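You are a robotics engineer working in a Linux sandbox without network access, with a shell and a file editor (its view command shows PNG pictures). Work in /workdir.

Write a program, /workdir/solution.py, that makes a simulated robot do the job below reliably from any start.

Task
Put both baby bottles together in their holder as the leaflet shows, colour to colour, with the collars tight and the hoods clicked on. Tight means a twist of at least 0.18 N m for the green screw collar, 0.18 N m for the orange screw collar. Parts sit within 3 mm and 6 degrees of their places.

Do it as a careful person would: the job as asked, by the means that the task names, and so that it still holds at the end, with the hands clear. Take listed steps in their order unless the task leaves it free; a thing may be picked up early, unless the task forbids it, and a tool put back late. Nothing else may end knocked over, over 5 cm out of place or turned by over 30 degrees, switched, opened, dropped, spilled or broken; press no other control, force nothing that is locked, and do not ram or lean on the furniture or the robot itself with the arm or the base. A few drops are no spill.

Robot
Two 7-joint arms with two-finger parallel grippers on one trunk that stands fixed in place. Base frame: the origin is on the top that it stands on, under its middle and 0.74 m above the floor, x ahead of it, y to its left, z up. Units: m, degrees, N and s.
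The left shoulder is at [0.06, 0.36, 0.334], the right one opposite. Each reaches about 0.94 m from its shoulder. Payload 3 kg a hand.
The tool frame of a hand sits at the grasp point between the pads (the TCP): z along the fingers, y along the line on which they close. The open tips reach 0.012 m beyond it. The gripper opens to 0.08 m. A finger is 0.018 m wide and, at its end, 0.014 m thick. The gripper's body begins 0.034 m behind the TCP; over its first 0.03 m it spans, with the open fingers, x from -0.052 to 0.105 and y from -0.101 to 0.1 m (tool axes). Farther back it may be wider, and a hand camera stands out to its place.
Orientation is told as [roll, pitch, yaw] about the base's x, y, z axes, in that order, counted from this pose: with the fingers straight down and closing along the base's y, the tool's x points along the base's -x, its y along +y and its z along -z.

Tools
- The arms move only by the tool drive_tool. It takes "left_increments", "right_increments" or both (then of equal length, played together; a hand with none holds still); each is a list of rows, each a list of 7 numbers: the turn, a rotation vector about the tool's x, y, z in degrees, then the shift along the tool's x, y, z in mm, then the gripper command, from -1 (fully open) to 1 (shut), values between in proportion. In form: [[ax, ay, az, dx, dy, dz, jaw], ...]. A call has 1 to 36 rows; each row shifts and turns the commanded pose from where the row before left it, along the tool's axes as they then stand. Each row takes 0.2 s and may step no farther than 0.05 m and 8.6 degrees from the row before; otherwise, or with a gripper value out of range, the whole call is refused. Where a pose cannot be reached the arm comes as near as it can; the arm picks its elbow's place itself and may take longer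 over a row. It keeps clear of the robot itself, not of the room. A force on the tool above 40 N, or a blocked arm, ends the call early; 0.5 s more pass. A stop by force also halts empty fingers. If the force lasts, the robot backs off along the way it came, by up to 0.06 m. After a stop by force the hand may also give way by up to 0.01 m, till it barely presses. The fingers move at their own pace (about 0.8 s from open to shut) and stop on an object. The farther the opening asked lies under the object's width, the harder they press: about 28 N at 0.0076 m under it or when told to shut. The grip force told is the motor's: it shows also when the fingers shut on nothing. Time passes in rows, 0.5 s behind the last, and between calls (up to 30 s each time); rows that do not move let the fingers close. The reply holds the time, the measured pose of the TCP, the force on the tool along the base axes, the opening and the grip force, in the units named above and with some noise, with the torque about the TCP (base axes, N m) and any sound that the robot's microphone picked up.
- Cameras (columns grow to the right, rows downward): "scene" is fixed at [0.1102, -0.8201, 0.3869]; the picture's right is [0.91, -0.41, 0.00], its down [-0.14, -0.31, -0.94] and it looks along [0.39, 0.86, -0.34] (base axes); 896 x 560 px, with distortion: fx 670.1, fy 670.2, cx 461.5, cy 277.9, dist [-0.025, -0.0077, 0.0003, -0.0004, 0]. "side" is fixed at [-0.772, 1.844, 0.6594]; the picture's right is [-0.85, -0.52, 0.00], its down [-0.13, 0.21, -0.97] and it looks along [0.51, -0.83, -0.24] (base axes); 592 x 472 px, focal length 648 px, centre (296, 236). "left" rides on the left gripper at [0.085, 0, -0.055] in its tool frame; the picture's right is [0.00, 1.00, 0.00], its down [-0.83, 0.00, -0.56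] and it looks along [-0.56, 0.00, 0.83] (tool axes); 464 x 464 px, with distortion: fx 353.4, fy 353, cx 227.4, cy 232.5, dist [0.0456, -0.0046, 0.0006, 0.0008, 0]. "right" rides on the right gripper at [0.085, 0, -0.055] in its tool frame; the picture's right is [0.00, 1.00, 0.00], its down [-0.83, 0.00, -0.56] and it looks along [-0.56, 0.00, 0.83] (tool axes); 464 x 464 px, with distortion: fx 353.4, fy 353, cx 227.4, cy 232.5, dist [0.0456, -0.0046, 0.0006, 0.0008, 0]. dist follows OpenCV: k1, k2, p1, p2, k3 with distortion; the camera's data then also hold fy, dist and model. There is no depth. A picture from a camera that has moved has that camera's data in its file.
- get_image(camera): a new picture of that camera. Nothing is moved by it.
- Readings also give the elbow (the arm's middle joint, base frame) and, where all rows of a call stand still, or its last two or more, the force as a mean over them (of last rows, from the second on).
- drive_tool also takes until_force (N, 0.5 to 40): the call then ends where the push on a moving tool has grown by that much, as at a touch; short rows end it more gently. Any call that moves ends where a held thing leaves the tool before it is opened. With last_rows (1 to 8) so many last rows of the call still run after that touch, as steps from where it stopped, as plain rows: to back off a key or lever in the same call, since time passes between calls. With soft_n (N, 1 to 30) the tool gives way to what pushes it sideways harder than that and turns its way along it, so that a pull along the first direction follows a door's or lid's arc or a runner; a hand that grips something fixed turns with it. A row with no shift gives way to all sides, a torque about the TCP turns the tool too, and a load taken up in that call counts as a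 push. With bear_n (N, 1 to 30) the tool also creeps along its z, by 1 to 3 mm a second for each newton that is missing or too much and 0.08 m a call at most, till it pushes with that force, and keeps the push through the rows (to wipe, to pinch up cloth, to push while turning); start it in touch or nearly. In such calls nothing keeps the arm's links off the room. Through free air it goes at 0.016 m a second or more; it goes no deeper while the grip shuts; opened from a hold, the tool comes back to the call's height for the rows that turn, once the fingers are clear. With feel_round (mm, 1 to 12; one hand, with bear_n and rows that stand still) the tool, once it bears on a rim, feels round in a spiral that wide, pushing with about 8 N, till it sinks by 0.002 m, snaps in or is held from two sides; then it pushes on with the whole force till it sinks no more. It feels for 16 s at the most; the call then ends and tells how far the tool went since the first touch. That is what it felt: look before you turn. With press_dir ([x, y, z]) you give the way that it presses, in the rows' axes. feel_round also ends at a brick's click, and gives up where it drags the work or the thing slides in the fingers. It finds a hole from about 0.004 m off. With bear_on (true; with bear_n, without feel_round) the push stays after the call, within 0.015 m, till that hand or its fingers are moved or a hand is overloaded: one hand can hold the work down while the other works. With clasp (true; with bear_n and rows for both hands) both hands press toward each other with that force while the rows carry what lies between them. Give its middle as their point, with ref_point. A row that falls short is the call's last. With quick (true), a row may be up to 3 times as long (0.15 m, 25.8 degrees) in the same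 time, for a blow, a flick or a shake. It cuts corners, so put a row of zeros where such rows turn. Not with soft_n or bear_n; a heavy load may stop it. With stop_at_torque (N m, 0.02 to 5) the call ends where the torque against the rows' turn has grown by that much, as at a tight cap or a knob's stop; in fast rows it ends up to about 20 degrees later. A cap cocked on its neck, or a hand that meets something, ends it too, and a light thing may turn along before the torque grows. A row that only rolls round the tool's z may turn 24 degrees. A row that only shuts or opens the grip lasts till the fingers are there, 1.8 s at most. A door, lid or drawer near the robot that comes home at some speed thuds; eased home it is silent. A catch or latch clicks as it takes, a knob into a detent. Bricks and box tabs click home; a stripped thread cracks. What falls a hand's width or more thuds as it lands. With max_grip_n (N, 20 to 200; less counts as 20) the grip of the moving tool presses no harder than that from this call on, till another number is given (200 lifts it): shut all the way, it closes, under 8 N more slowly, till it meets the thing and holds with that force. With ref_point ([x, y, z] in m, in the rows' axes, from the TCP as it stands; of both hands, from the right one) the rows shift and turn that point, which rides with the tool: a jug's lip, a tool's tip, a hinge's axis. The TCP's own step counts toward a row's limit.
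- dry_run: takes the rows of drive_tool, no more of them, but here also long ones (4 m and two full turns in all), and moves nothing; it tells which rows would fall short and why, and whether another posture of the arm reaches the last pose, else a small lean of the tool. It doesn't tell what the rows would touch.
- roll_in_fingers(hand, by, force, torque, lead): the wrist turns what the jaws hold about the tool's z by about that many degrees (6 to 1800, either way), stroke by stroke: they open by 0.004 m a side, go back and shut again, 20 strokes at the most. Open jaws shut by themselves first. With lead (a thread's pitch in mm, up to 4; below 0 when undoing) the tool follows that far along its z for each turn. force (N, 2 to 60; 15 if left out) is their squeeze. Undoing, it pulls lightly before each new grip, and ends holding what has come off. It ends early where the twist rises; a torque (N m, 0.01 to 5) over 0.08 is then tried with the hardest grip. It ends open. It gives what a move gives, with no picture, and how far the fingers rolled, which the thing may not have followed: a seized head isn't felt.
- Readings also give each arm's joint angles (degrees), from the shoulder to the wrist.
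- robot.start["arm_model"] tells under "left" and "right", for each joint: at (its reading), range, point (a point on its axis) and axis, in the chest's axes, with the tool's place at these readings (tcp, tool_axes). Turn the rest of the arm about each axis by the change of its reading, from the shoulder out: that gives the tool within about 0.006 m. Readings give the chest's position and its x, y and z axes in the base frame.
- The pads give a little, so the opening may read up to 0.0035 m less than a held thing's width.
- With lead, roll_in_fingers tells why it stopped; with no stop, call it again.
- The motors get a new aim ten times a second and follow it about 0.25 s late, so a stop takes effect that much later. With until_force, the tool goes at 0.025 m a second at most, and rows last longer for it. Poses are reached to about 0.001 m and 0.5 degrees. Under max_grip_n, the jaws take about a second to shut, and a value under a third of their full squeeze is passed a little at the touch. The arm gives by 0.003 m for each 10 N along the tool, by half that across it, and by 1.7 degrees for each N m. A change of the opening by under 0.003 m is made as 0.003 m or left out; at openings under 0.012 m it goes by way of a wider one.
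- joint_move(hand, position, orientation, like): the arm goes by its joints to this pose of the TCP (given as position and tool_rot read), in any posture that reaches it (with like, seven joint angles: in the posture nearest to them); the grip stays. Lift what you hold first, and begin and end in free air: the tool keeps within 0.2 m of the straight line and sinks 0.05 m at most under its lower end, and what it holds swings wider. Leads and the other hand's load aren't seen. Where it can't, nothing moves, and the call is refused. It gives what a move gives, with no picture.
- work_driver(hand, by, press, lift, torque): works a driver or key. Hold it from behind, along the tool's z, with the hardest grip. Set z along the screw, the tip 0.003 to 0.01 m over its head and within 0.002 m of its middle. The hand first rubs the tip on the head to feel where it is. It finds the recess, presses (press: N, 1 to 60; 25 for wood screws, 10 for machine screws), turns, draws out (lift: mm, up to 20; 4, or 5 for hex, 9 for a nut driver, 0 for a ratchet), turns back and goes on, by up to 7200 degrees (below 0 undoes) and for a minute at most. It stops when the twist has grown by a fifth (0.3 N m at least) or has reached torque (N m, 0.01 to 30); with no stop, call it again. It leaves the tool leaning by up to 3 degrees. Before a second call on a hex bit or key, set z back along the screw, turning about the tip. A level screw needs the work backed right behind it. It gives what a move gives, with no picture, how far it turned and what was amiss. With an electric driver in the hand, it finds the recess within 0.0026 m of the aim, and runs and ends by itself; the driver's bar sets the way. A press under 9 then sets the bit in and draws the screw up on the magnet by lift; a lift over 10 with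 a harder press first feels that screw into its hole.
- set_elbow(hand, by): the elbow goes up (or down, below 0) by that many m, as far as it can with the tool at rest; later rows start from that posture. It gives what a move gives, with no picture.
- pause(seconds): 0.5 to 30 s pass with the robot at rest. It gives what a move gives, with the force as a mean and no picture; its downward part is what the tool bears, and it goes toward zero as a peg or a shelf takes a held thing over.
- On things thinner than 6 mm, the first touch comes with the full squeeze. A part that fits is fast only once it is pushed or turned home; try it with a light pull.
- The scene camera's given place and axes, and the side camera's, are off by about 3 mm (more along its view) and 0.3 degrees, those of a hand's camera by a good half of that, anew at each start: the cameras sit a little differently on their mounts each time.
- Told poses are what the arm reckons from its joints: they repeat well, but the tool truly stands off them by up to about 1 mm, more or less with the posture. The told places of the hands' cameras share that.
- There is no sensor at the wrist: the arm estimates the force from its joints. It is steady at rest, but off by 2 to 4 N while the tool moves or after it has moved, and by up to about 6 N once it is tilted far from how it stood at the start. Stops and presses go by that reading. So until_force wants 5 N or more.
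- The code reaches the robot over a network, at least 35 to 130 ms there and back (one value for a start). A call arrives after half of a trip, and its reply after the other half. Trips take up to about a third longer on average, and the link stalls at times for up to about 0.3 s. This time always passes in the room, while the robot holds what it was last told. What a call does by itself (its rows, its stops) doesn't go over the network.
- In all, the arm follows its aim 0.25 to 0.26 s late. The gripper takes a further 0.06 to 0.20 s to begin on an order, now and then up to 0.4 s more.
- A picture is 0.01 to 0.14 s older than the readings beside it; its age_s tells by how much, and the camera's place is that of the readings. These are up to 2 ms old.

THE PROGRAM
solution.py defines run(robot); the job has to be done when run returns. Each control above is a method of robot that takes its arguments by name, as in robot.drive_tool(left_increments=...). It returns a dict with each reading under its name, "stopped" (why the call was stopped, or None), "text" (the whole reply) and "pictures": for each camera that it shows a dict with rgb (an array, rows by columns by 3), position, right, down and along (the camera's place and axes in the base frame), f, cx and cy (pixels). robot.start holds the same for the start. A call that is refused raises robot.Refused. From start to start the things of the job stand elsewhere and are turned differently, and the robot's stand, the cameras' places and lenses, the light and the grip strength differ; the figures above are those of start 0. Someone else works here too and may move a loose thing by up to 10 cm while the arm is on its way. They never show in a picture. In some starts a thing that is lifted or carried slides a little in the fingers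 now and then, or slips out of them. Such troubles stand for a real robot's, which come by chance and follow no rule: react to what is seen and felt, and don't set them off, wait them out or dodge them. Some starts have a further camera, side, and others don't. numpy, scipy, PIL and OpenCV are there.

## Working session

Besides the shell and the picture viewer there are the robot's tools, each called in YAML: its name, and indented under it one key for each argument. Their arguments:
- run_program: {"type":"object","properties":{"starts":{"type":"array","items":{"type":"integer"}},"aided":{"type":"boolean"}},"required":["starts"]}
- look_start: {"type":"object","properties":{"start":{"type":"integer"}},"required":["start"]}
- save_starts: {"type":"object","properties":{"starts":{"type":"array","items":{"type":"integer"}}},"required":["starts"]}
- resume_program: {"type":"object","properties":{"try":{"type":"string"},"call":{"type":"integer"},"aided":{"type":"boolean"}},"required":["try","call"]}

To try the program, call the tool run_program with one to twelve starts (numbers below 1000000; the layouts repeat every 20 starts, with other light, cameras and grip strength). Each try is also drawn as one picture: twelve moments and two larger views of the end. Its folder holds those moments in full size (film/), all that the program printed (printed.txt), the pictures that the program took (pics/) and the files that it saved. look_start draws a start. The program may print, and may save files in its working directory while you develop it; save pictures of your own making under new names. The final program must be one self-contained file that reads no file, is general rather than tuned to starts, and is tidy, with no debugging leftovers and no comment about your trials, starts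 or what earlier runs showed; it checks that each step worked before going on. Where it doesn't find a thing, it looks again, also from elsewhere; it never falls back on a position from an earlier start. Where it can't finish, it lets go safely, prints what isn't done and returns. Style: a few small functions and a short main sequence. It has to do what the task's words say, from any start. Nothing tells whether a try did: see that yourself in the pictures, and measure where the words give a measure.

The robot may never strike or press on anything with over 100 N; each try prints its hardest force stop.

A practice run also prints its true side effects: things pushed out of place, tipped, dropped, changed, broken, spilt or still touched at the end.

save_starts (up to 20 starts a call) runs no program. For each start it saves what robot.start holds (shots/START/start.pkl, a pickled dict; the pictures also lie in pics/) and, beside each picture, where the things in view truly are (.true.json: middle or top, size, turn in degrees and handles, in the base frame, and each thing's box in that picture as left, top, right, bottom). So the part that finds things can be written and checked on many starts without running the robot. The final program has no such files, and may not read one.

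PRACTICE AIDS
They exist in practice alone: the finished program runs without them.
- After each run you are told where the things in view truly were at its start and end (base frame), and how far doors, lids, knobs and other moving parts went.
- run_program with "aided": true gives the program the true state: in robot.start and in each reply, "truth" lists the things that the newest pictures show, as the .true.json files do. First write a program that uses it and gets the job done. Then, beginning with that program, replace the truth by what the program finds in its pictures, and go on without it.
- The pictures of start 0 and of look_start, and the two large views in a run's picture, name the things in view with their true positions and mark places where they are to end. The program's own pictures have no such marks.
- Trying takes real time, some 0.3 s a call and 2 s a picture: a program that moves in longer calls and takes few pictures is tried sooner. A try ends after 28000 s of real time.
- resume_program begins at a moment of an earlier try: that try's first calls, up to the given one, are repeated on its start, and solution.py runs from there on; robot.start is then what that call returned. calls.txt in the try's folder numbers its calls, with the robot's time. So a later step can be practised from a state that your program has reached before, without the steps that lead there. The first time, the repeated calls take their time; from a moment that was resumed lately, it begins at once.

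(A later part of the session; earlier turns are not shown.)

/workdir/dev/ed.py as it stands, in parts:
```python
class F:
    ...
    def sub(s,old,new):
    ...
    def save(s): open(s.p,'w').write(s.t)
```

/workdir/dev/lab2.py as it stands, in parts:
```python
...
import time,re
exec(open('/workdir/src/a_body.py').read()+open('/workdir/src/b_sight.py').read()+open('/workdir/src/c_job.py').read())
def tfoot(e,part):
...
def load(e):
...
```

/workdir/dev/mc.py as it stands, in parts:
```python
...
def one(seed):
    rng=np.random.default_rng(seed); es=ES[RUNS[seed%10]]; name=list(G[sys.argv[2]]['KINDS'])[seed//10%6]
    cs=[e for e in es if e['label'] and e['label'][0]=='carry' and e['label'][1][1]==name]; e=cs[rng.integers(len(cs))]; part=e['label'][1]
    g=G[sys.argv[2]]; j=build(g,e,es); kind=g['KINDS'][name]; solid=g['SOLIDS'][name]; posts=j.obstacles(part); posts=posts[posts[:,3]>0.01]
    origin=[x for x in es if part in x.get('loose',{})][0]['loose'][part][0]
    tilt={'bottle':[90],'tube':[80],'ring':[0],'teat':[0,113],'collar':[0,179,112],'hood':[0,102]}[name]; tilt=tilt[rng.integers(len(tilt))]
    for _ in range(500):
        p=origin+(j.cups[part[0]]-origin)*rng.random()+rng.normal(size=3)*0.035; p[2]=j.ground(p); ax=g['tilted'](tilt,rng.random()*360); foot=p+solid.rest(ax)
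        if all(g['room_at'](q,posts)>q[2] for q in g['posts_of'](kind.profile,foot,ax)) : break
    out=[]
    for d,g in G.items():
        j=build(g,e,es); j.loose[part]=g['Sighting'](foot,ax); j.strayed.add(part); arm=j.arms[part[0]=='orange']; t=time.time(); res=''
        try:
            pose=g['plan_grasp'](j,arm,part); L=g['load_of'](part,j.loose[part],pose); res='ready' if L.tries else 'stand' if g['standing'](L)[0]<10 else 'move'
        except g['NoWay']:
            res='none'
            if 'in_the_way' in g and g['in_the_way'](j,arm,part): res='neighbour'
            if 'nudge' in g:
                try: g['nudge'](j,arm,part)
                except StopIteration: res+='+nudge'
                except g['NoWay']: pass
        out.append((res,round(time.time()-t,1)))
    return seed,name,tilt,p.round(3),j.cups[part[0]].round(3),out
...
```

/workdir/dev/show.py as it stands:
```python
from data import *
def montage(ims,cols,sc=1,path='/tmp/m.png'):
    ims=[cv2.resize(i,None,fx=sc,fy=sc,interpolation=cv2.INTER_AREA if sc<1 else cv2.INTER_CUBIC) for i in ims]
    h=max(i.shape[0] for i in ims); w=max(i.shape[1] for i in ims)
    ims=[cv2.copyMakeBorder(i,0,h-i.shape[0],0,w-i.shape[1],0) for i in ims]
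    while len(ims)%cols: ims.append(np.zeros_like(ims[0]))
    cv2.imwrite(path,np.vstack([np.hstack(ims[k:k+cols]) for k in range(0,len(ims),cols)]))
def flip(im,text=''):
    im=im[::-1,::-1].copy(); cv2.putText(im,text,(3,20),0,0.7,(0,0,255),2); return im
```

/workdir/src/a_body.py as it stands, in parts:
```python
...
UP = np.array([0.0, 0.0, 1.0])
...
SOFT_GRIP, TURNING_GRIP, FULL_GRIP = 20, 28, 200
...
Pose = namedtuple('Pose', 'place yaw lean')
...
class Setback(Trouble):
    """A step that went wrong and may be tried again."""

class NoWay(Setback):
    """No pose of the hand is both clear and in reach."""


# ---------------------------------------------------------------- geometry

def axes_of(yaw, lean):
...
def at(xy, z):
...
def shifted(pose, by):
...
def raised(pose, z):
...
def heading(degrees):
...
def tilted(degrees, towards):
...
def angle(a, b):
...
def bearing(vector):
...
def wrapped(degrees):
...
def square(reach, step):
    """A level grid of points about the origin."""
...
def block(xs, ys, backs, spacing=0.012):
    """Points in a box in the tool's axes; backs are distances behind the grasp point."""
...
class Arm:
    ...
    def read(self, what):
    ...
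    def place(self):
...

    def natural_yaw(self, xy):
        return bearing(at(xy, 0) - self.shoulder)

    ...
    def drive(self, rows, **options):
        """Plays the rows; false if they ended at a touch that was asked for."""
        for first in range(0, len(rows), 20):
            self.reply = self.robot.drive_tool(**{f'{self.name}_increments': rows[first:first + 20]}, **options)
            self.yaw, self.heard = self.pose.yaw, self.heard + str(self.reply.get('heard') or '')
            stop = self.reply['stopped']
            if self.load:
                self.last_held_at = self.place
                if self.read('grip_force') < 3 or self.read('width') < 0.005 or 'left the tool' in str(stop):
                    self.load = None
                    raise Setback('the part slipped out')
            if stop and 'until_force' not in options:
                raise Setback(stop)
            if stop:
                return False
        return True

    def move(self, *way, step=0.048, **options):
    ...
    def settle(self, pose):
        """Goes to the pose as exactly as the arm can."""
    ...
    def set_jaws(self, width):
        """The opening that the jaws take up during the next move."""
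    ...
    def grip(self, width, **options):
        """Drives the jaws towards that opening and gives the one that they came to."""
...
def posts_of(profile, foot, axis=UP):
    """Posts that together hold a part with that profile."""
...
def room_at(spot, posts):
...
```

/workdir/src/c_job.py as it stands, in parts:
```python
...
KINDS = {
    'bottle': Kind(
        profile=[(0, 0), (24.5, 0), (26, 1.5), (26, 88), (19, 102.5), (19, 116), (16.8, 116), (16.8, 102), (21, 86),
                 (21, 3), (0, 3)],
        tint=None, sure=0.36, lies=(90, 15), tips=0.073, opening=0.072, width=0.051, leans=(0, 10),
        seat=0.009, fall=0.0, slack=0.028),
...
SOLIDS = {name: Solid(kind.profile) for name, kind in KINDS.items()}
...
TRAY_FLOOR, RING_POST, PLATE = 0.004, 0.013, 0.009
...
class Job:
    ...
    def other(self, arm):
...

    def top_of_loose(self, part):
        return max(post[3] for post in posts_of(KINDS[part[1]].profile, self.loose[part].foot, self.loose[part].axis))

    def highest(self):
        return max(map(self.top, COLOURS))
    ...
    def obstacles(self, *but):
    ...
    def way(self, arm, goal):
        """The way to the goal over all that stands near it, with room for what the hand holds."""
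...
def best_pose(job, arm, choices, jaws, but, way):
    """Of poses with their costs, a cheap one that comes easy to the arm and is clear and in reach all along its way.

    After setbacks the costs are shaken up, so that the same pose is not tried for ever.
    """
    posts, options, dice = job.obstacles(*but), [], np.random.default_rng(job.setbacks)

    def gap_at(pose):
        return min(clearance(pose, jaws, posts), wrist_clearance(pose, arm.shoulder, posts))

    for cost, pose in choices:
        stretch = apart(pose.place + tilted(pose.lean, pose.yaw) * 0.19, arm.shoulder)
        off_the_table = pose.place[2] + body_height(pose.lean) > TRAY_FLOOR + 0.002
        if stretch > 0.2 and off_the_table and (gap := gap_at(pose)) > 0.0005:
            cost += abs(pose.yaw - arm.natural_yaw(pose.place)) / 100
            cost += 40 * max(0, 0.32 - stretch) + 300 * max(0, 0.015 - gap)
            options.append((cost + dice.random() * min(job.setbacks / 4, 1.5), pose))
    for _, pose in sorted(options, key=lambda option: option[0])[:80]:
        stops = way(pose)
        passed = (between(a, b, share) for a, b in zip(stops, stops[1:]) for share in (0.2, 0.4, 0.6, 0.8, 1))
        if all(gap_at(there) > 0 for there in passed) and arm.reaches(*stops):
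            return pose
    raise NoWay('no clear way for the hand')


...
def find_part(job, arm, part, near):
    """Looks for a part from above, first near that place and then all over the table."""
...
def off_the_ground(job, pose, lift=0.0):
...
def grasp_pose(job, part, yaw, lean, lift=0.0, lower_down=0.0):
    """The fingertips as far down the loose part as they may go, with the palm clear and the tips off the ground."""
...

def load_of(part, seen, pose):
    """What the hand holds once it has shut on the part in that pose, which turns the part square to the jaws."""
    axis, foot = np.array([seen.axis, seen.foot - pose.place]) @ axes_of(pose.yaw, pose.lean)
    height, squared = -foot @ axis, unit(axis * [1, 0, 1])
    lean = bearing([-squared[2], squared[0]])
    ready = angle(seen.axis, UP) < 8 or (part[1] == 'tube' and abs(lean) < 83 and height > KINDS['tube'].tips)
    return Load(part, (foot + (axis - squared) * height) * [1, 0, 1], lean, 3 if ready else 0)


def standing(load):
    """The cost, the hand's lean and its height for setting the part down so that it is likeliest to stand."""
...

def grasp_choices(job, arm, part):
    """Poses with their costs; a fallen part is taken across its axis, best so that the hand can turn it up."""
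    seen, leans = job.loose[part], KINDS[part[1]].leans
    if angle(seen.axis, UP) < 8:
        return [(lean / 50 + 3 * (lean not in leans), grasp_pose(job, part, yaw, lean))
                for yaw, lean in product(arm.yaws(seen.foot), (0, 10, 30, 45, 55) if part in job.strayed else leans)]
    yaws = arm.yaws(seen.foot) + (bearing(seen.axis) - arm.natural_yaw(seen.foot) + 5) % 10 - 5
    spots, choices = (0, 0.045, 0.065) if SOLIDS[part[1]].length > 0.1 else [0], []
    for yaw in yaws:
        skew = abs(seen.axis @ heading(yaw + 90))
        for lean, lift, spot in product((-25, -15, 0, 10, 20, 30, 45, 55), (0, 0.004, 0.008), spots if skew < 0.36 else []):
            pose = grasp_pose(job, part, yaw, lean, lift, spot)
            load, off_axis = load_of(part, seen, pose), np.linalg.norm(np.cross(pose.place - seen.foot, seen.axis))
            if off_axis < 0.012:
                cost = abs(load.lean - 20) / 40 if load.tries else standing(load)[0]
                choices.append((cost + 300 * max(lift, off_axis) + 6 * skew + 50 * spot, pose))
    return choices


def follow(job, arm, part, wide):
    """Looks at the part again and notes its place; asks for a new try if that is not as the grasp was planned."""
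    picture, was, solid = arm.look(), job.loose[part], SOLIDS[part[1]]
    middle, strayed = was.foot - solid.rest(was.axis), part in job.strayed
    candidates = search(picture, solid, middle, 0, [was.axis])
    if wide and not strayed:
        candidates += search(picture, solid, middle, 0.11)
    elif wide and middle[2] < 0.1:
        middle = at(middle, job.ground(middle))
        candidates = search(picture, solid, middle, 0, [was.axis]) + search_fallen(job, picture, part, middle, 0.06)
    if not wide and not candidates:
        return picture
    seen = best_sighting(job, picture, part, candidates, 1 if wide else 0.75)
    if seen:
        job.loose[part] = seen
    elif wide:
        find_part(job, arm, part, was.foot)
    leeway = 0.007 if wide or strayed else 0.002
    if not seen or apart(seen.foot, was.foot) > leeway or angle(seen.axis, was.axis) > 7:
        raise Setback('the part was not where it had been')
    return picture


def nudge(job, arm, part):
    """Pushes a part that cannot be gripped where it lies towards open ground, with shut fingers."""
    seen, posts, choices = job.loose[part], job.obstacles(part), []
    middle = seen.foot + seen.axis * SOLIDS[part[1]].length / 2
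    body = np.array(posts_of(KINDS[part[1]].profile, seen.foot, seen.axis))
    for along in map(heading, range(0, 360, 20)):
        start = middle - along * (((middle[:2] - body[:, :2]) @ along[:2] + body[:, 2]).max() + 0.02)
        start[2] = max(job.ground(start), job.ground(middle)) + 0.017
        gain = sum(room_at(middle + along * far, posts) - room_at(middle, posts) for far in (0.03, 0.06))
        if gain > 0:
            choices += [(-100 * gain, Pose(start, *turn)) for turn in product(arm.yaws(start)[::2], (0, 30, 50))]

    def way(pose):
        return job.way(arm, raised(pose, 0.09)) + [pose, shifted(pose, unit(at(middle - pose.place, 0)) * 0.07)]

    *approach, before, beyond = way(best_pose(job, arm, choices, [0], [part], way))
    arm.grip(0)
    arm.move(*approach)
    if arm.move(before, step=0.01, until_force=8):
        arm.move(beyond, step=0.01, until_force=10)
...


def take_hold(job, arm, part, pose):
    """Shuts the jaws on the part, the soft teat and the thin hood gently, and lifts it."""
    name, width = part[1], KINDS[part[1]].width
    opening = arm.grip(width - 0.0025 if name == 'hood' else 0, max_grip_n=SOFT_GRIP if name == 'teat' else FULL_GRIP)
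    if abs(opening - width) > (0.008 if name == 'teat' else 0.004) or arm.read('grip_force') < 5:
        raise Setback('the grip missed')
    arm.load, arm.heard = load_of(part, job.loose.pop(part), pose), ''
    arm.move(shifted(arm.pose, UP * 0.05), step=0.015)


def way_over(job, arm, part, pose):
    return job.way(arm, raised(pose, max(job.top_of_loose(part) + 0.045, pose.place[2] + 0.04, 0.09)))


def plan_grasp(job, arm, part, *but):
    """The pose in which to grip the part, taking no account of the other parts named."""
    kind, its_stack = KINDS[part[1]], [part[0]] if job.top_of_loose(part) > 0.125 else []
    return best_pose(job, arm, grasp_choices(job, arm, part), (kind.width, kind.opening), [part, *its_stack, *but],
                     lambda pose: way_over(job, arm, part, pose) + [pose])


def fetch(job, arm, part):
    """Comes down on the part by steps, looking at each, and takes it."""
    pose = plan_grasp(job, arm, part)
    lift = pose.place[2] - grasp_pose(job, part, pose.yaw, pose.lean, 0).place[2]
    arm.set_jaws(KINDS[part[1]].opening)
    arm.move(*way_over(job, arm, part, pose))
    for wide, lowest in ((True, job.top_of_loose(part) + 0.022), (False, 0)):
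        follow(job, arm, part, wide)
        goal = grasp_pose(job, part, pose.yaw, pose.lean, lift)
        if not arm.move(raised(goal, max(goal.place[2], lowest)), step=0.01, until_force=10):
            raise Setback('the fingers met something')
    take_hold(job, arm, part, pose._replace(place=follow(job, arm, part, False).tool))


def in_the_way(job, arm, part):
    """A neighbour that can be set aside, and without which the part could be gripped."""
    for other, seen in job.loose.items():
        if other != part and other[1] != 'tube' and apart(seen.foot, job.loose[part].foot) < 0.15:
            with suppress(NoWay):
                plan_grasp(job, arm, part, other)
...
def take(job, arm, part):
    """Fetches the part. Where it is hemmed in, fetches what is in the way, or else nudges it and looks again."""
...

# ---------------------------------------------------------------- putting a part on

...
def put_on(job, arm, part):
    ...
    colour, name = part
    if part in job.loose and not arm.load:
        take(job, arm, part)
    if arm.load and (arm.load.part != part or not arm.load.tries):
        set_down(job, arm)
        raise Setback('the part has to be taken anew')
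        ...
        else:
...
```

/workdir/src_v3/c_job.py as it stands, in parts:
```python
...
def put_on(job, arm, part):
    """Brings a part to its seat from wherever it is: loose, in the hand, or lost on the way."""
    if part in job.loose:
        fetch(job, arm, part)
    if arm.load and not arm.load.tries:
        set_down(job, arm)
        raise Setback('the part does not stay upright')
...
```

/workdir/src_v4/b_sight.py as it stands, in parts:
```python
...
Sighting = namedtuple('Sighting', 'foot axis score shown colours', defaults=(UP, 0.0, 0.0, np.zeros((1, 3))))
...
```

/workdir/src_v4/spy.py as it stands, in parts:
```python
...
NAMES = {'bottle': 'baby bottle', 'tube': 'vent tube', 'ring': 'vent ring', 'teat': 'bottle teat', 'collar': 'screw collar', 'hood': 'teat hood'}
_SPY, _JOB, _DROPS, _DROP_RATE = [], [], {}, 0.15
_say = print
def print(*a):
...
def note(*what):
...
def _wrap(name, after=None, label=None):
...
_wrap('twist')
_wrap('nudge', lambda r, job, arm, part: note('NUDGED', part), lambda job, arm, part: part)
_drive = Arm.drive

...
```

```bash
cd /workdir/dev && python3 - <<'E'
s=open('mc.py').read()
s=s.replace("""            if 'in_the_way' in g and g['in_the_way'](j,arm,part): res='neighbour'
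""","""            try: g['plan_grasp'](j,j.other(arm),part); res+='+other'
            except g['NoWay']: pass
            if os.environ.get('WHY'):
                for label,patch in (('wrist',('wrist_clearance',lambda *a:1)),):
                    old=g[patch[0]]; g[patch[0]]=patch[1]
                    try: g['plan_grasp'](j,arm,part); res+='+no'+label
                    except g['NoWay']: pass
                    g[patch[0]]=old
                try: g['plan_grasp'](j,arm,part,'green','orange'); res+='+nostacks'
                except g['NoWay']: pass
""")
open('mc.py','w').write(s)
E
cat > mc3.py <<'E'
import sys; sys.argv=['x','1','src']
from mc import *
R=pickle.load(open('/tmp/mc.pkl','rb'))
with mp.Pool(2) as p:
    for r in p.map(one,[r[0] for r in R if r[5][-1][0].startswith('none')],1): print(r[:4],r[5])
E
WHY=1 OMP_NUM_THREADS=1 OPENBLAS_NUM_THREADS=1 timeout 500 python3 mc3.py
```

```text
(9, 'bottle', 90, array([0.426, 0.101, 0.   ])) [('none+nudge', 5.0)]
(25, 'ring', 0, array([0.332, 0.051, 0.   ])) [('none', 1.5)]
(28, 'ring', 0, array([0.389, 0.055, 0.009])) [('none+nostacks', 2.5)]
(29, 'ring', 0, array([ 0.351, -0.036,  0.   ])) [('none+nostacks+nudge', 1.9)]
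(35, 'teat', 0, array([0.331, 0.043, 0.   ])) [('none', 1.5)]
(41, 'collar', 112, array([ 0.298, -0.071,  0.   ])) [('none+nostacks+nudge', 3.8)]
(50, 'hood', 102, array([ 0.404, -0.083,  0.   ])) [('none+nostacks+nudge', 3.3)]
(86, 'ring', 0, array([ 0.452, -0.17 ,  0.   ])) [('none+nudge', 1.6)]
(89, 'ring', 0, array([0.388, 0.067, 0.009])) [('none+other+nostacks', 2.1)]
(90, 'teat', 0, array([ 0.41, -0.02,  0.  ])) [('none+other+nostacks', 1.8)]
(91, 'teat', 0, array([0.27 , 0.043, 0.   ])) [('none+nostacks', 1.7)]
(93, 'teat', 113, array([ 0.36 , -0.091,  0.   ])) [('none+nostacks', 3.5)]
(94, 'teat', 0, array([0.348, 0.057, 0.   ])) [('none', 1.5)]
(95, 'teat', 113, array([0.335, 0.059, 0.   ])) [('none+nudge', 3.3)]
(98, 'teat', 113, array([0.372, 0.067, 0.009])) [('none+nostacks', 3.5)]
(100, 'collar', 112, array([ 0.387, -0.086,  0.   ])) [('none+nostacks', 3.2)]
(105, 'collar', 179, array([0.327, 0.04 , 0.009])) [('none+nostacks', 10.0)]
(150, 'teat', 0, array([ 0.38 , -0.035,  0.009])) [('none+nostacks', 1.8)]
(152, 'teat', 0, array([ 0.286, -0.061,  0.   ])) [('none+other+nostacks', 1.5)]
(153, 'teat', 113, array([ 0.342, -0.087,  0.   ])) [('none', 3.5)]
(154, 'teat', 113, array([0.33 , 0.033, 0.   ])) [('none+nostacks', 2.4)]
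(161, 'collar', 179, array([0.365, 0.037, 0.009])) [('none+nostacks', 9.6)]
(169, 'collar', 179, array([0.377, 0.071, 0.009])) [('none+nostacks', 10.3)]
(191, 'tube', 80, array([0.363, 0.111, 0.   ])) [('none+other+nostacks', 5.0)]
(200, 'ring', 0, array([0.334, 0.058, 0.   ])) [('none+other+nostacks', 1.4)]
(204, 'ring', 0, array([0.488, 0.067, 0.   ])) [('none+nostacks', 1.5)]
(209, 'ring', 0, array([ 0.303, -0.01 ,  0.   ])) [('none+nostacks', 1.7)]
```

```bash
cd /workdir && python3 - <<'E'
import sys; sys.path.insert(0,'dev')
from ed import F
F('a_body.py').sub('''

class NoWay(Setback):
    """No pose of the hand is both clear and in reach."""
''','').save()
f=F('c_job.py')
f.t=f.t.replace('raise NoWay(','raise Setback(')
f.sub('''    def top_of_loose(self, part):
        return max(post[3] for post in posts_of(KINDS[part[1]].profile, self.loose[part].foot, self.loose[part].axis))

''','')
f.block('def grasp_choices(','def follow(','''def grasp_choices(job, arm, part):
    """Poses with their costs; a fallen part is taken across its axis, best so that the hand can turn it up."""
    seen, leans = job.loose[part], KINDS[part[1]].leans
    if angle(seen.axis, UP) < 8:
        return [(lean / 50 + 3 * (lean not in leans), grasp_pose(job, part, yaw, lean))
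                for yaw, lean in product(arm.yaws(seen.foot), (0, 10, 30, 45, 55) if part in job.strayed else leans)]
    yaws = arm.yaws(seen.foot) + (bearing(seen.axis) - arm.natural_yaw(seen.foot) + 5) % 10 - 5
    skews = {yaw: skew for yaw in yaws if (skew := abs(seen.axis @ heading(yaw + 90))) < 0.36}
    spots, choices = (0, 0.045, 0.065) if SOLIDS[part[1]].length > 0.1 else [0], []
    for yaw, lean, lift, lower_down in product(skews, (-25, -15, 0, 10, 20, 30, 45, 55), (0, 0.004, 0.008), spots):
        pose = grasp_pose(job, part, yaw, lean, lift, lower_down)
        load, off_axis = load_of(part, seen, pose), np.linalg.norm(np.cross(pose.place - seen.foot, seen.axis))
        if off_axis < 0.012:
            cost = abs(load.lean - 20) / 40 if load.tries else standing(load)[0]
            choices.append((cost + 300 * max(lift, off_axis) + 6 * skews[yaw] + 50 * lower_down, pose))
    return choices


''')
f.block('def nudge(','# ---------------------------------------------------------------- putting a part on','''def take_hold(job, arm, part, pose):
    """Shuts the jaws on the part, the soft teat and the thin hood gently, and lifts it."""
    name, width, load = part[1], KINDS[part[1]].width, load_of(part, job.loose[part], pose)
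    opening = arm.grip(width - 0.0025 if name == 'hood' else 0, max_grip_n=SOFT_GRIP if name == 'teat' else FULL_GRIP)
    as_planned = abs(opening - width) < (0.008 if name == 'teat' else 0.004)
    if not arm.holds() or (load.tries and not as_planned):
        raise Setback('the grip missed')
    del job.loose[part]
    arm.load, arm.heard = load, ''
    arm.move(shifted(arm.pose, UP * 0.05), step=0.015)


def fetch(job, arm, part):
    """Comes down on the part by steps, looking at each, and takes it; looks anew if there is no way to it."""
    kind, planned = KINDS[part[1]], job.loose[part]
    top = max(post[3] for post in posts_of(kind.profile, planned.foot, planned.axis))
    but = [part, part[0]] if top > 0.125 else [part]

    def approach(pose):
        return job.way(arm, raised(pose, max(top + 0.045, pose.place[2] + 0.04, 0.09)))

    try:
        pose = best_pose(job, arm, grasp_choices(job, arm, part), (kind.width, kind.opening), but,
                         lambda pose: approach(pose) + [pose])
    except Setback:
        find_part(job, arm, part, planned.foot)
        raise
    arm.set_jaws(kind.opening)
    arm.move(*approach(pose))
    for wide, lowest in ((True, top + 0.022), (False, 0)):
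        follow(job, arm, part, wide)
        goal = off_the_ground(job, carried_along(pose, planned, job.loose[part]))
        if not arm.move(raised(goal, max(goal.place[2], lowest)), step=0.01, until_force=10):
            raise Setback('the fingers met something')
    take_hold(job, arm, part, pose._replace(place=follow(job, arm, part, False).tool))


def set_down(job, arm):
    """Puts the held part on a free spot of its tray, as nearly upright as the hand can turn it."""
    part, posts, (_, lean, height) = arm.load.part, job.obstacles(), standing(arm.load)
    kind, middle = KINDS[part[1]], arm.load.hang + UP @ axes_of(0, arm.load.lean) * SOLIDS[part[1]].length / 2
    spots = job.trays[arm.name][0] + square(0.1, 0.025)
    rooms = [room_at(spot, posts) for spot in spots]
    choices = [(-40 * rooms[k], Pose(at(spots[k] - axes_of(yaw, lean) @ middle, height), yaw, lean))
               for k in np.argsort(rooms)[-12:] if rooms[k] > 0.03 for yaw in arm.yaws(spots[k])[::2]]

    def approach(pose):
        return job.way(arm, shifted(pose, UP * 0.02))

    pose = best_pose(job, arm, choices, (kind.width, kind.opening), [], lambda pose: approach(pose) + [pose])
    arm.move(*approach(pose), step=0.025)
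    arm.settle(shifted(pose, UP * 0.02))
    arm.move(shifted(pose, -UP * 0.002), step=0.005, until_force=8)
    arm.load, job.loose[part] = None, Sighting(at(arm.place + arm.axes @ middle, TRAY_FLOOR))
    job.strayed.add(part)
    arm.grip(kind.opening, max_grip_n=FULL_GRIP)
    arm.move(shifted(arm.pose, UP * 0.06), step=0.012)


''')
f.sub('''def load_of(part, seen, pose):''','''def carried_along(pose, was, seen):
    """A grasp that was planned for one sighting of a part, moved with the part to another."""
    return shifted(pose, seen.foot - was.foot + (seen.axis - was.axis) * ((pose.place - was.foot) @ was.axis))


def load_of(part, seen, pose):''')
f.sub('''    if part in job.loose and not arm.load:
        take(job, arm, part)
    if arm.load and (arm.load.part != part or not arm.load.tries):
''','''    if part in job.loose:
        fetch(job, arm, part)
    if arm.load and not arm.load.tries:
''')
f.save()
F('a_body.py').sub('''if self.read('grip_force') < 3 or self.read('width') < 0.005 or 'left the tool' in str(stop):''','''if not self.holds() or 'left the tool' in str(stop):''').sub('''    def natural_yaw(self, xy):''','''    def holds(self):
        return self.read('grip_force') > 3 and self.read('width') > 0.004

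    def natural_yaw(self, xy):''').save()
F('spy.py').sub("_wrap('nudge', lambda r, job, arm, part: note('NUDGED', part), lambda job, arm, part: part)\n","").sub("{}, 0.15","{}, 0.2").save()
E
dev/mk.sh final; python3 dev/lint.py | grep -v "unused local"; dev/mk.sh
grep -h "fetched" runs/03[234]*/notes.txt | sed -E "s/.*, '(\w+)'\) w ([0-9.]+).*/\1 \2/" | sort | awk '{a[$1]=a[$1]" "$2} END{for(k in a){n=split(a[k],v," "); print k,n,v[1],v[n]}}'
cd dev && python3 - <<'E'
from lab2 import *
for lean in (0,30,-20):
  for yaw in (0,70):
    for tilt,b in ((0,0),(80,yaw),(80,yaw+180),(90,yaw+20),(179,yaw)):
        ax=tilted(tilt,b); s=Sighting(np.array([.3,.1,.01]),ax); p=Pose(s.foot+ax*0.09,yaw,lean); L=load_of(('green','tube'),s,p)
        print(lean,yaw,tilt,b-yaw,round(L.lean),round(wrapped(lean-bearing([ax[2],ax@heading(yaw)]))),(axes_of(0,L.lean)@L.hang).round(4),L.tries)
    break
E
```

```text
1276 solution.py
UNDEFINED self in top
UNDEFINED colour in top
unused globals {'run'}
longest [(27, 'tighten'), (24, 'calibrate'), (23, 'fetch'), (23, 'best_pose'), (22, 'features_of')] maxlen 120
1533 solution.py
ring 46 0.0363 0.0374
teat 45 0.0178 0.0192
tube 45 0.0111 0.013
hood 40 0.053 0.054
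bottle 52 0.0505 0.0512
collar 45 0.0502 0.052
0 0 0 0 0 0 [ 0.    0.   -0.09] 3
0 0 80 0 -80 -80 [-0.    0.   -0.09] 0
0 0 80 180 80 80 [ 0.    0.   -0.09] 0
0 0 90 20 -90 -90 [-0.    0.   -0.09] 0
0 0 179 0 -179 -179 [ 0.    0.   -0.09] 0
30 0 0 0 30 30 [-0.    0.   -0.09] 3
30 0 80 0 -50 -50 [ 0.    0.   -0.09] 0
30 0 80 180 110 110 [ 0.    0.   -0.09] 0
30 0 90 20 -60 -60 [ 0.    0.   -0.09] 0
30 0 179 0 -149 -149 [ 0.    0.   -0.09] 0
-20 0 0 0 -20 -20 [ 0.    0.   -0.09] 3
-20 0 80 0 -100 -100 [ 0.    0.   -0.09] 0
-20 0 80 180 60 60 [ 0.    0.   -0.09] 0
-20 0 90 20 -110 -110 [-0.    0.   -0.09] 0
-20 0 179 0 161 161 [ 0.    0.   -0.09] 0
```

run_program:
  starts: [41,51,52,53,54,55,56,57]
  aided: true

```text
start 41: the program ran to its end; ended at 186 s after 117 calls; force stops 0; side effects: none; picture: runs/035_start41/film.png
truly, at the start (base frame, m): twin bottle holder middle [0.31, 0.009, 0.019], turned 95.0 degrees; green baby bottle middle [0.414, 0.449, 0.062], turned -89.0 degrees; blue vent tube middle [0.416, 0.364, 0.056], turned -89.0 degrees; white vent ring middle [0.418, 0.279, 0.015], turned -89.0 degrees; baby bottle teat middle [0.303, 0.276, 0.023], turned -89.0 degrees; orange baby bottle middle [0.425, -0.421, 0.062], turned -89.0 degrees; blue vent tube middle [0.424, -0.336, 0.056], turned -89.0 degrees; white vent ring middle [0.422, -0.251, 0.015], turned -89.0 degrees; baby bottle teat middle [0.307, -0.253, 0.023], turned -89.0 degrees; green screw collar middle [0.301, 0.361, 0.017], turned -89.0 degrees; green teat hood middle [0.299, 0.446, 0.029], turned -89.0 degrees; orange screw collar middle [0.309, -0.338, 0.017], turned -89.0 degrees; orange teat hood middle [0.31, -0.423, 0.029], turned -89.0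 degrees; teal t-shirt middle [0.613, -0.411, 0.032], its own corners (two of the hem, then the upper outer ends) [[0.534, -0.415, 0.001], [0.606, -0.407, 0.001], [0.662, -0.509, 0.001], [0.558, -0.334, 0.001]], the middle of its top edge [0.697, -0.433, 0.005], 21% lying open; baby bottle leaflet middle [0.625, 0.0, 0.133], turned -90.0 degrees; second bottle tray middle [0.364, -0.337, 0.022], turned -89.0 degrees
truly, at the end (base frame, m): twin bottle holder middle [0.309, 0.009, 0.019], turned 95.0 degrees; green baby bottle middle [0.314, -0.046, 0.067], turned 179.0 degrees; blue vent tube middle [0.416, 0.364, 0.056], turned -89.0 degrees; white vent ring middle [0.418, 0.279, 0.015], turned -89.0 degrees; baby bottle teat middle [0.303, 0.276, 0.023], turned -89.0 degrees; orange baby bottle middle [0.249, -0.225, 0.034], turned 180.0 degrees; blue vent tube middle [0.423, -0.336, 0.056], turned -93.0 degrees; white vent ring middle [0.422, -0.251, 0.015], turned -89.0 degrees; baby bottle teat middle [0.307, -0.253, 0.023], turned -89.0 degrees; green screw collar middle [0.301, 0.361, 0.017], turned -89.0 degrees; green teat hood middle [0.299, 0.446, 0.029], turned -89.0 degrees; orange screw collar middle [0.309, -0.338, 0.017], turned -89.0 degrees; orange teat hood middle [0.31, -0.423, 0.029], turned -89.0 degrees; second bottle tray middle [0.364, -0.337, 0.022], turned -89.0 degrees; first bottle tray middle [0.356, 0.363, 0.022], turned -89.0 degrees; baby bottle leaflet middle [0.625, 0.0, 0.133], turned -90.0 degrees
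s[::2], slants[::2], soft=True)
  File "solution.py", line 467, in match
    edges = sample(self.soft_edges if soft else self.edges, self.pixels(points))
  File "solution.py", line 374, in sample
    return cv2.remap(image, np.atleast_3d(pixels).astype(np.float32), None, cv2.INTER_LINEAR)
           ~~~~~~~~~^^^^^^^^^^^^^^^^^^^^^^^^^^^^^^^^^^^^^^^^^^^^^^^^^^^^^^^^^^^^^^^^^^^^^^^^^
cv2.error: OpenCV(4.12.0) /io/opencv/modules/imgproc/src/imgwarp.cpp:1713: error: (-215:Assertion failed) dst.cols < SHRT_MAX && dst.rows < SHRT_MAX && src.cols < SHRT_MAX && src.rows < SHRT_MAX in function 'remap'

start 51: the program ran to its end; ended at 740 s after 483 calls; force stops 0; side effects: none; picture: runs/035_start51/film.png
truly, at the start (base frame, m): twin bottle holder middle [0.359, -0.004, 0.019], turned 52.0 degrees; green baby bottle middle [0.419, 0.41, 0.062], turned -95.0 degrees; blue vent tube middle [0.413, 0.325, 0.056], turned -95.0 degrees; white vent ring middle [0.406, 0.24, 0.015], turned -95.0 degrees; baby bottle teat middle [0.292, 0.249, 0.023], turned -95.0 degrees; orange baby bottle middle [0.423, -0.403, 0.062], turned -90.0 degrees; blue vent tube middle [0.423, -0.318, 0.056], turned -90.0 degrees; white vent ring middle [0.423, -0.233, 0.015], turned -90.0 degrees; baby bottle teat middle [0.308, -0.232, 0.023], turned -90.0 degrees; green screw collar middle [0.298, 0.334, 0.017], turned -95.0 degrees; green teat hood middle [0.305, 0.419, 0.029], turned -95.0 degrees; orange screw collar middle [0.308, -0.317, 0.017], turned -90.0 degrees; orange teat hood middle [0.308, -0.402, 0.029], turned -90.0 degrees; baby bottle leaflet middle [0.625, -0.006, 0.133], turned -92.0 degrees; second bottle tray middle [0.363, -0.318, 0.022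], turned -90.0 degrees; teal t-shirt middle [0.613, -0.411, 0.032], its own corners (two of the hem, then the upper outer ends) [[0.534, -0.415, 0.001], [0.606, -0.407, 0.001], [0.662, -0.509, 0.001], [0.558, -0.334, 0.001]], the middle of its top edge [0.697, -0.433, 0.005], 21% lying open
truly, at the end (base frame, m): twin bottle holder middle [0.358, -0.002, 0.019], turned 51.0 degrees; green baby bottle middle [0.323, -0.045, 0.067], turned 180.0 degrees; blue vent tube middle [0.323, -0.044, 0.089], turned -146.0 degrees; white vent ring middle [0.323, -0.045, 0.13], turned -104.0 degrees; baby bottle teat middle [0.323, -0.045, 0.151], turned -98.0 degrees; orange baby bottle middle [0.393, 0.042, 0.067], turned -7.0 degrees; blue vent tube middle [0.394, 0.042, 0.089], turned -54.0 degrees; white vent ring middle [0.393, 0.042, 0.13], turned -87.0 degrees; baby bottle teat middle [0.394, 0.042, 0.151], turned -101.0 degrees; green screw collar middle [0.323, -0.045, 0.125], turned 65.0 degrees; green teat hood middle [0.323, -0.045, 0.152], turned 155.0 degrees; orange screw collar middle [0.393, 0.042, 0.125], turned 82.0 degrees; orange teat hood middle [0.393, 0.042, 0.152], turned 20.0 degrees; first bottle tray middle [0.353, 0.33, 0.022], turned -95.0 degrees; second bottle tray middle [0.364, -0.318, 0.022], turned -90.0 degrees; teal t-shirt middle [0.613, -0.411, 0.032], its own corners (two of the hem, then the upper outer ends) [[0.534, -0.415, 0.001], [0.606, -0.407, 0.001], [0.662, -0.509, 0.001], [0.558, -0.334, 0.001]], the middle of its top edge [0.697, -0.433, 0.005], 21% lying open

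start 52: the program ran to its end; ended at 977 s after 608 calls; force stops 0; side effects: none; picture: runs/035_start52/film.png
truly, at the start (base frame, m): twin bottle holder middle [0.329, 0.037, 0.019], turned 103.0 degrees; green baby bottle middle [0.421, 0.426, 0.062], turned -92.0 degrees; blue vent tube middle [0.417, 0.342, 0.056], turned -92.0 degrees; white vent ring middle [0.414, 0.257, 0.015], turned -92.0 degrees; baby bottle teat middle [0.299, 0.261, 0.023], turned -92.0 degrees; orange baby bottle middle [0.401, -0.423, 0.062], turned -94.0 degrees; blue vent tube middle [0.407, -0.338, 0.056], turned -94.0 degrees; white vent ring middle [0.413, -0.253, 0.015], turned -94.0 degrees; baby bottle teat middle [0.298, -0.245, 0.023], turned -94.0 degrees; green screw collar middle [0.302, 0.346, 0.017], turned -92.0 degrees; green teat hood middle [0.306, 0.431, 0.029], turned -92.0 degrees; orange screw collar middle [0.292, -0.33, 0.017], turned -94.0 degrees; orange teat hood middle [0.286, -0.415, 0.029], turned -94.0 degrees; teal t-shirt middle [0.613, -0.411, 0.032], its own corners (two of the hem, then the upper outer ends) [[0.534, -0.415, 0.001], [0.606, -0.407, 0.001], [0.662, -0.509, 0.001], [0.558, -0.334, 0.001]], the middle of its top edge [0.697, -0.433, 0.005], 21% lying open; baby bottle leaflet middle [0.619, -0.029, 0.133], turned -90.0 degrees; second bottle tray middle [0.347, -0.334, 0.022], turned -94.0 degrees
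truly, at the end (base frame, m): twin bottle holder middle [0.331, 0.037, 0.019], turned 103.0 degrees; green baby bottle middle [0.344, -0.018, 0.067], turned -176.0 degrees; blue vent tube middle [0.345, -0.017, 0.089], turned -136.0 degrees; white vent ring middle [0.345, -0.017, 0.13], turned -102.0 degrees; baby bottle teat middle [0.344, -0.018, 0.151], turned -151.0 degrees; orange baby bottle middle [0.32, 0.091, 0.067], turned 8.0 degrees; blue vent tube middle [0.321, 0.09, 0.089], turned -39.0 degrees; white vent ring middle [0.32, 0.09, 0.13], turned -77.0 degrees; baby bottle teat middle [0.321, 0.091, 0.151], turned 180.0 degrees; green screw collar middle [0.344, -0.018, 0.125], turned 56.0 degrees; green teat hood middle [0.344, -0.018, 0.152], turned 168.0 degrees; orange screw collar middle [0.32, 0.091, 0.125], turned 89.0 degrees; orange teat hood middle [0.32, 0.091, 0.152], turned -52.0 degrees; first bottle tray middle [0.357, 0.344, 0.022], turned -92.0 degrees; second bottle tray middle [0.347, -0.334, 0.022], turned -94.0 degrees; teal t-shirt middle [0.613, -0.411, 0.032], its own corners (two of the hem, then the upper outer ends) [[0.534, -0.415, 0.001], [0.606, -0.407, 0.001], [0.662, -0.509, 0.001], [0.558, -0.334, 0.001]], the middle of its top edge [0.697, -0.433, 0.005], 21% lying open

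start 53: the program ran to its end; ended at 769 s after 515 calls; force stops 0; side effects: none; picture: runs/035_start53/film.png
truly, at the start (base frame, m): twin bottle holder middle [0.34, -0.023, 0.019], turned -28.0 degrees; green baby bottle middle [0.426, 0.345, 0.062], turned -95.0 degrees; blue vent tube middle [0.418, 0.26, 0.056], turned -95.0 degrees; white vent ring middle [0.411, 0.176, 0.015], turned -95.0 degrees; baby bottle teat middle [0.296, 0.186, 0.023], turned -95.0 degrees; orange baby bottle middle [0.418, -0.445, 0.062], turned -88.0 degrees; blue vent tube middle [0.416, -0.36, 0.056], turned -88.0 degrees; white vent ring middle [0.413, -0.275, 0.015], turned -88.0 degrees; baby bottle teat middle [0.298, -0.279, 0.023], turned -88.0 degrees; green screw collar middle [0.304, 0.27, 0.017], turned -95.0 degrees; green teat hood middle [0.311, 0.355, 0.029], turned -95.0 degrees; orange screw collar middle [0.301, -0.364, 0.017], turned -88.0 degrees; orange teat hood middle [0.303, -0.449, 0.029], turned -88.0 degrees; teal t-shirt middle [0.613, -0.461, 0.032], its own corners (two of the hem, then the upper outer ends) [[0.534, -0.465, 0.001], [0.606, -0.457, 0.001], [0.662, -0.559, 0.001], [0.558, -0.384, 0.001]], the middle of its top edge [0.697, -0.483, 0.005], 21% lying open; baby bottle leaflet middle [0.629, -0.042, 0.133], turned -91.0 degrees; second bottle tray middle [0.356, -0.362, 0.022], turned -88.0 degrees
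truly, at the end (base frame, m): twin bottle holder middle [0.339, -0.024, 0.019], turned -28.0 degrees; green baby bottle middle [0.289, 0.001, 0.067], turned 175.0 degrees; blue vent tube middle [0.289, 0.001, 0.089], turned -141.0 degrees; white vent ring middle [0.289, 0.001, 0.13], turned -108.0 degrees; baby bottle teat middle [0.288, 0.001, 0.151], turned -6.0 degrees; orange baby bottle middle [0.388, -0.049, 0.067], turned -29.0 degrees; blue vent tube middle [0.388, -0.049, 0.089], turned -53.0 degrees; white vent ring middle [0.388, -0.049, 0.13], turned -101.0 degrees; baby bottle teat middle [0.388, -0.049, 0.151], turned -105.0 degrees; green screw collar middle [0.289, 0.001, 0.125], turned 15.0 degrees; green teat hood middle [0.289, 0.001, 0.152], turned 159.0 degrees; orange screw collar middle [0.388, -0.049, 0.125], turned 32.0 degrees; orange teat hood middle [0.388, -0.049, 0.152], turned 12.0 degrees; second bottle tray middle [0.355, -0.362, 0.022], turned -88.0 degrees; first bottle tray middle [0.358, 0.265, 0.022], turned -95.0 degrees; teal t-shirt middle [0.613, -0.461, 0.032], its own corners (two of the hem, then the upper outer ends) [[0.534, -0.465, 0.001], [0.606, -0.457, 0.001], [0.662, -0.559, 0.001], [0.558, -0.384, 0.001]], the middle of its top edge [0.697, -0.483, 0.005], 21% lying open

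start 54: the program ran to its end; ended at 1253 s after 773 calls; force stops 0; side effects: none; picture: runs/035_start54/film.png
truly, at the start (base frame, m): twin bottle holder middle [0.372, 0.017, 0.019], turned -83.0 degrees; green baby bottle middle [0.357, 0.472, 0.062], turned -87.0 degrees; blue vent tube middle [0.362, 0.387, 0.056], turned -87.0 degrees; white vent ring middle [0.366, 0.302, 0.015], turned -87.0 degrees; baby bottle teat middle [0.252, 0.296, 0.023], turned -87.0 degrees; orange baby bottle middle [0.367, -0.367, 0.062], turned -89.0 degrees; blue vent tube middle [0.365, -0.282, 0.056], turned -89.0 degrees; white vent ring middle [0.363, -0.197, 0.015], turned -89.0 degrees; baby bottle teat middle [0.248, -0.2, 0.023], turned -89.0 degrees; green screw collar middle [0.247, 0.381, 0.017], turned -87.0 degrees; green teat hood middle [0.242, 0.466, 0.029], turned -87.0 degrees; orange screw collar middle [0.25, -0.285, 0.017], turned -89.0 degrees; orange teat hood middle [0.252, -0.37, 0.029], turned -89.0 degrees; teal t-shirt middle [0.563, -0.36, 0.032], its own corners (two of the hem, then the upper outer ends) [[0.484, -0.365, 0.001], [0.556, -0.357, 0.001], [0.612, -0.459, 0.001], [0.508, -0.284, 0.001]], the middle of its top edge [0.647, -0.383, 0.005], 21% lying open; baby bottle leaflet middle [0.577, 0.006, 0.133], turned -89.0 degrees; first bottle tray middle [0.302, 0.384, 0.022], turned -87.0 degrees
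truly, at the end (base frame, m): twin bottle holder middle [0.371, 0.017, 0.019], turned -82.0 degrees; green baby bottle middle [0.363, 0.074, 0.067], turned 55.0 degrees; blue vent tube middle [0.362, 0.074, 0.089], turned -144.0 degrees; white vent ring middle [0.362, 0.074, 0.13], turned -95.0 degrees; baby bottle teat middle [0.363, 0.074, 0.151], turned -90.0 degrees; orange baby bottle middle [0.377, -0.039, 0.067], turned -19.0 degrees; blue vent tube middle [0.377, -0.039, 0.089], turned -40.0 degrees; white vent ring middle [0.377, -0.039, 0.13], turned 56.0 degrees; baby bottle teat middle [0.377, -0.038, 0.151], turned -95.0 degrees; green screw collar middle [0.363, 0.074, 0.125], turned 58.0 degrees; green teat hood middle [0.363, 0.074, 0.152], turned 169.0 degrees; orange screw collar middle [0.377, -0.039, 0.125], turned -1.0 degrees; orange teat hood middle [0.377, -0.039, 0.152], turned -151.0 degrees; first bottle tray middle [0.301, 0.383, 0.022], turned -87.0 degrees; teal t-shirt middle [0.563, -0.36, 0.032], its own corners (two of the hem, then the upper outer ends) [[0.484, -0.365, 0.001], [0.556, -0.357, 0.001], [0.612, -0.459, 0.001], [0.508, -0.284, 0.001]], the middle of its top edge [0.647, -0.383, 0.005], 21% lying open; second bottle tray middle [0.305, -0.283, 0.022], turned -89.0 degrees

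start 55: the program ran to its end; ended at 747 s after 182 calls; force stops 0; side effects: none; picture: runs/035_start55/film.png
truly, at the start (base frame, m): twin bottle holder middle [0.391, 0.038, 0.019], turned 71.0 degrees; green baby bottle middle [0.475, 0.466, 0.062], turned -89.0 degrees; blue vent tube middle [0.476, 0.381, 0.056], turned -89.0 degrees; white vent ring middle [0.477, 0.296, 0.015], turned -89.0 degrees; baby bottle teat middle [0.362, 0.294, 0.023], turned -89.0 degrees; orange baby bottle middle [0.404, -0.411, 0.062], turned -93.0 degrees; blue vent tube middle [0.409, -0.326, 0.056], turned -93.0 degrees; white vent ring middle [0.413, -0.241, 0.015], turned -93.0 degrees; baby bottle teat middle [0.299, -0.235, 0.023], turned -93.0 degrees; green screw collar middle [0.361, 0.379, 0.017], turned -89.0 degrees; green teat hood middle [0.36, 0.464, 0.029], turned -89.0 degrees; orange screw collar middle [0.294, -0.32, 0.017], turned -93.0 degrees; orange teat hood middle [0.289, -0.405, 0.029], turned -93.0 degrees; teal t-shirt middle [0.613, -0.41, 0.032], its own corners (two of the hem, then the upper outer ends) [[0.534, -0.415, 0.001], [0.606, -0.407, 0.001], [0.662, -0.509, 0.001], [0.558, -0.334, 0.001]], the middle of its top edge [0.697, -0.433, 0.005], 21% lying open; second bottle tray middle [0.349, -0.323, 0.022], turned -93.0 degrees; baby bottle leaflet middle [0.61, -0.002, 0.133], turned -90.0 degrees
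truly, at the end (base frame, m): twin bottle holder middle [0.391, 0.038, 0.019], turned 71.0 degrees; green baby bottle middle [0.371, -0.015, 0.067], turned -174.0 degrees; blue vent tube middle [0.476, 0.381, 0.056], turned -89.0 degrees; white vent ring middle [0.477, 0.296, 0.015], turned -89.0 degrees; baby bottle teat middle [0.362, 0.294, 0.023], turned -89.0 degrees; orange baby bottle middle [0.482, 0.012, 0.046], turned -45.0 degrees; blue vent tube middle [0.409, -0.326, 0.056], turned -93.0 degrees; white vent ring middle [0.413, -0.241, 0.015], turned -93.0 degrees; baby bottle teat middle [0.299, -0.235, 0.023], turned -93.0 degrees; green screw collar middle [0.361, 0.379, 0.017], turned -89.0 degrees; green teat hood middle [0.36, 0.464, 0.029], turned -89.0 degrees; orange screw collar middle [0.294, -0.32, 0.017], turned -93.0 degrees; orange teat hood middle [0.289, -0.405, 0.029], turned -93.0 degrees; first bottle tray middle [0.416, 0.38, 0.022], turned -89.0 degrees; second bottle tray middle [0.349, -0.323, 0.022], turned -93.0 degrees; teal t-shirt middle [0.613, -0.41, 0.032], its own corners (two of the hem, then the upper outer ends) [[0.534, -0.415, 0.001], [0.606, -0.407, 0.001], [0.662, -0.509, 0.001], [0.558, -0.334, 0.001]], the middle of its top edge [0.697, -0.433, 0.005], 21% lying open
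Stopped: no clear way for the hand. Not done: put on the orange bottle; put on the green tube; put o

start 56: the program ran to its end; ended at 761 s after 513 calls; force stops 0; side effects: none; picture: runs/035_start56/film.png
truly, at the start (base frame, m): twin bottle holder middle [0.304, 0.007, 0.019], turned -35.0 degrees; green baby bottle middle [0.408, 0.401, 0.062], turned -85.0 degrees; blue vent tube middle [0.415, 0.317, 0.056], turned -85.0 degrees; white vent ring middle [0.422, 0.232, 0.015], turned -85.0 degrees; baby bottle teat middle [0.307, 0.223, 0.023], turned -85.0 degrees; orange baby bottle middle [0.425, -0.396, 0.062], turned -91.0 degrees; blue vent tube middle [0.425, -0.311, 0.056], turned -91.0 degrees; white vent ring middle [0.426, -0.226, 0.015], turned -91.0 degrees; baby bottle teat middle [0.311, -0.225, 0.023], turned -91.0 degrees; green screw collar middle [0.301, 0.307, 0.017], turned -85.0 degrees; green teat hood middle [0.294, 0.392, 0.029], turned -85.0 degrees; orange screw collar middle [0.31, -0.31, 0.017], turned -91.0 degrees; orange teat hood middle [0.31, -0.395, 0.029], turned -91.0 degrees; baby bottle leaflet middle [0.633, 0.027, 0.133], turned -90.0 degrees; teal t-shirt middle [0.613, -0.411, 0.032], its own corners (two of the hem, then the upper outer ends) [[0.534, -0.415, 0.001], [0.606, -0.407, 0.001], [0.662, -0.509, 0.001], [0.558, -0.334, 0.001]], the middle of its top edge [0.697, -0.433, 0.005], 21% lying open; second bottle tray middle [0.365, -0.31, 0.022], turned -91.0 degrees
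truly, at the end (base frame, m): twin bottle holder middle [0.304, 0.007, 0.019], turned -35.0 degrees; green baby bottle middle [0.257, 0.038, 0.067], turned 178.0 degrees; blue vent tube middle [0.257, 0.038, 0.089], turned -138.0 degrees; white vent ring middle [0.257, 0.039, 0.13], turned -140.0 degrees; baby bottle teat middle [0.257, 0.039, 0.151], turned -104.0 degrees; orange baby bottle middle [0.351, -0.025, 0.067], turned -37.0 degrees; blue vent tube middle [0.35, -0.025, 0.089], turned -52.0 degrees; white vent ring middle [0.351, -0.025, 0.13], turned -83.0 degrees; baby bottle teat middle [0.351, -0.025, 0.151], turned -148.0 degrees; green screw collar middle [0.257, 0.038, 0.125], turned 23.0 degrees; green teat hood middle [0.257, 0.038, 0.152], turned -104.0 degrees; orange screw collar middle [0.351, -0.025, 0.125], turned 75.0 degrees; orange teat hood middle [0.351, -0.025, 0.152], turned 6.0 degrees; first bottle tray middle [0.355, 0.311, 0.022], turned -86.0 degrees; second bottle tray middle [0.365, -0.31, 0.022], turned -90.0 degrees; teal t-shirt middle [0.613, -0.411, 0.032], its own corners (two of the hem, then the upper outer ends) [[0.534, -0.415, 0.001], [0.606, -0.407, 0.001], [0.662, -0.509, 0.001], [0.558, -0.334, 0.001]], the middle of its top edge [0.697, -0.433, 0.005], 21% lying open

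start 57: the program ran to its end; ended at 1229 s after 751 calls; force stops 0; side effects: none; picture: runs/035_start57/film.png
truly, at the start (base frame, m): twin bottle holder middle [0.367, 0.018, 0.019], turned 136.0 degrees; green baby bottle middle [0.413, 0.416, 0.062], turned -89.0 degrees; blue vent tube middle [0.415, 0.331, 0.056], turned -89.0 degrees; white vent ring middle [0.417, 0.246, 0.015], turned -89.0 degrees; baby bottle teat middle [0.302, 0.243, 0.023], turned -89.0 degrees; orange baby bottle middle [0.426, -0.428, 0.062], turned -88.0 degrees; blue vent tube middle [0.423, -0.343, 0.056], turned -88.0 degrees; white vent ring middle [0.42, -0.258, 0.015], turned -88.0 degrees; baby bottle teat middle [0.305, -0.262, 0.023], turned -88.0 degrees; green screw collar middle [0.3, 0.328, 0.017], turned -89.0 degrees; green teat hood middle [0.298, 0.413, 0.029], turned -89.0 degrees; orange screw collar middle [0.308, -0.347, 0.017], turned -88.0 degrees; orange teat hood middle [0.311, -0.432, 0.029], turned -88.0 degrees; baby bottle leaflet middle [0.625, 0.0, 0.133], turned -90.0 degrees; teal t-shirt middle [0.613, -0.411, 0.032], its own corners (two of the hem, then the upper outer ends) [[0.534, -0.415, 0.001], [0.606, -0.407, 0.001], [0.662, -0.509, 0.001], [0.558, -0.334, 0.001]], the middle of its top edge [0.697, -0.433, 0.005], 21% lying open; first bottle tray middle [0.355, 0.33, 0.022], turned -89.0 degrees
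truly, at the end (base frame, m): twin bottle holder middle [0.368, 0.017, 0.019], turned 136.0 degrees; green baby bottle middle [0.408, -0.023, 0.067], turned -176.0 degrees; blue vent tube middle [0.408, -0.023, 0.089], turned -135.0 degrees; white vent ring middle [0.408, -0.022, 0.13], turned 178.0 degrees; baby bottle teat middle [0.408, -0.023, 0.151], turned 65.0 degrees; orange baby bottle middle [0.328, 0.056, 0.067], turned 101.0 degrees; blue vent tube middle [0.329, 0.055, 0.089], turned -32.0 degrees; white vent ring middle [0.329, 0.056, 0.13], turned -82.0 degrees; baby bottle teat middle [0.329, 0.056, 0.151], turned -75.0 degrees; green screw collar middle [0.408, -0.023, 0.125], turned 56.0 degrees; green teat hood middle [0.408, -0.023, 0.152], turned -120.0 degrees; orange screw collar middle [0.328, 0.056, 0.125], turned 153.0 degrees; orange teat hood middle [0.328, 0.056, 0.152], turned 25.0 degrees; second bottle tray middle [0.363, -0.345, 0.022], turned -88.0 degrees; first bottle tray middle [0.355, 0.33, 0.022], turned -89.0 degrees; teal t-shirt middle [0.613, -0.411, 0.032], its own corners (two of the hem, then the upper outer ends) [[0.534, -0.415, 0.001], [0.606, -0.407, 0.001], [0.662, -0.509, 0.001], [0.558, -0.334, 0.001]], the middle of its top edge [0.697, -0.433, 0.005], 21% lying open
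```

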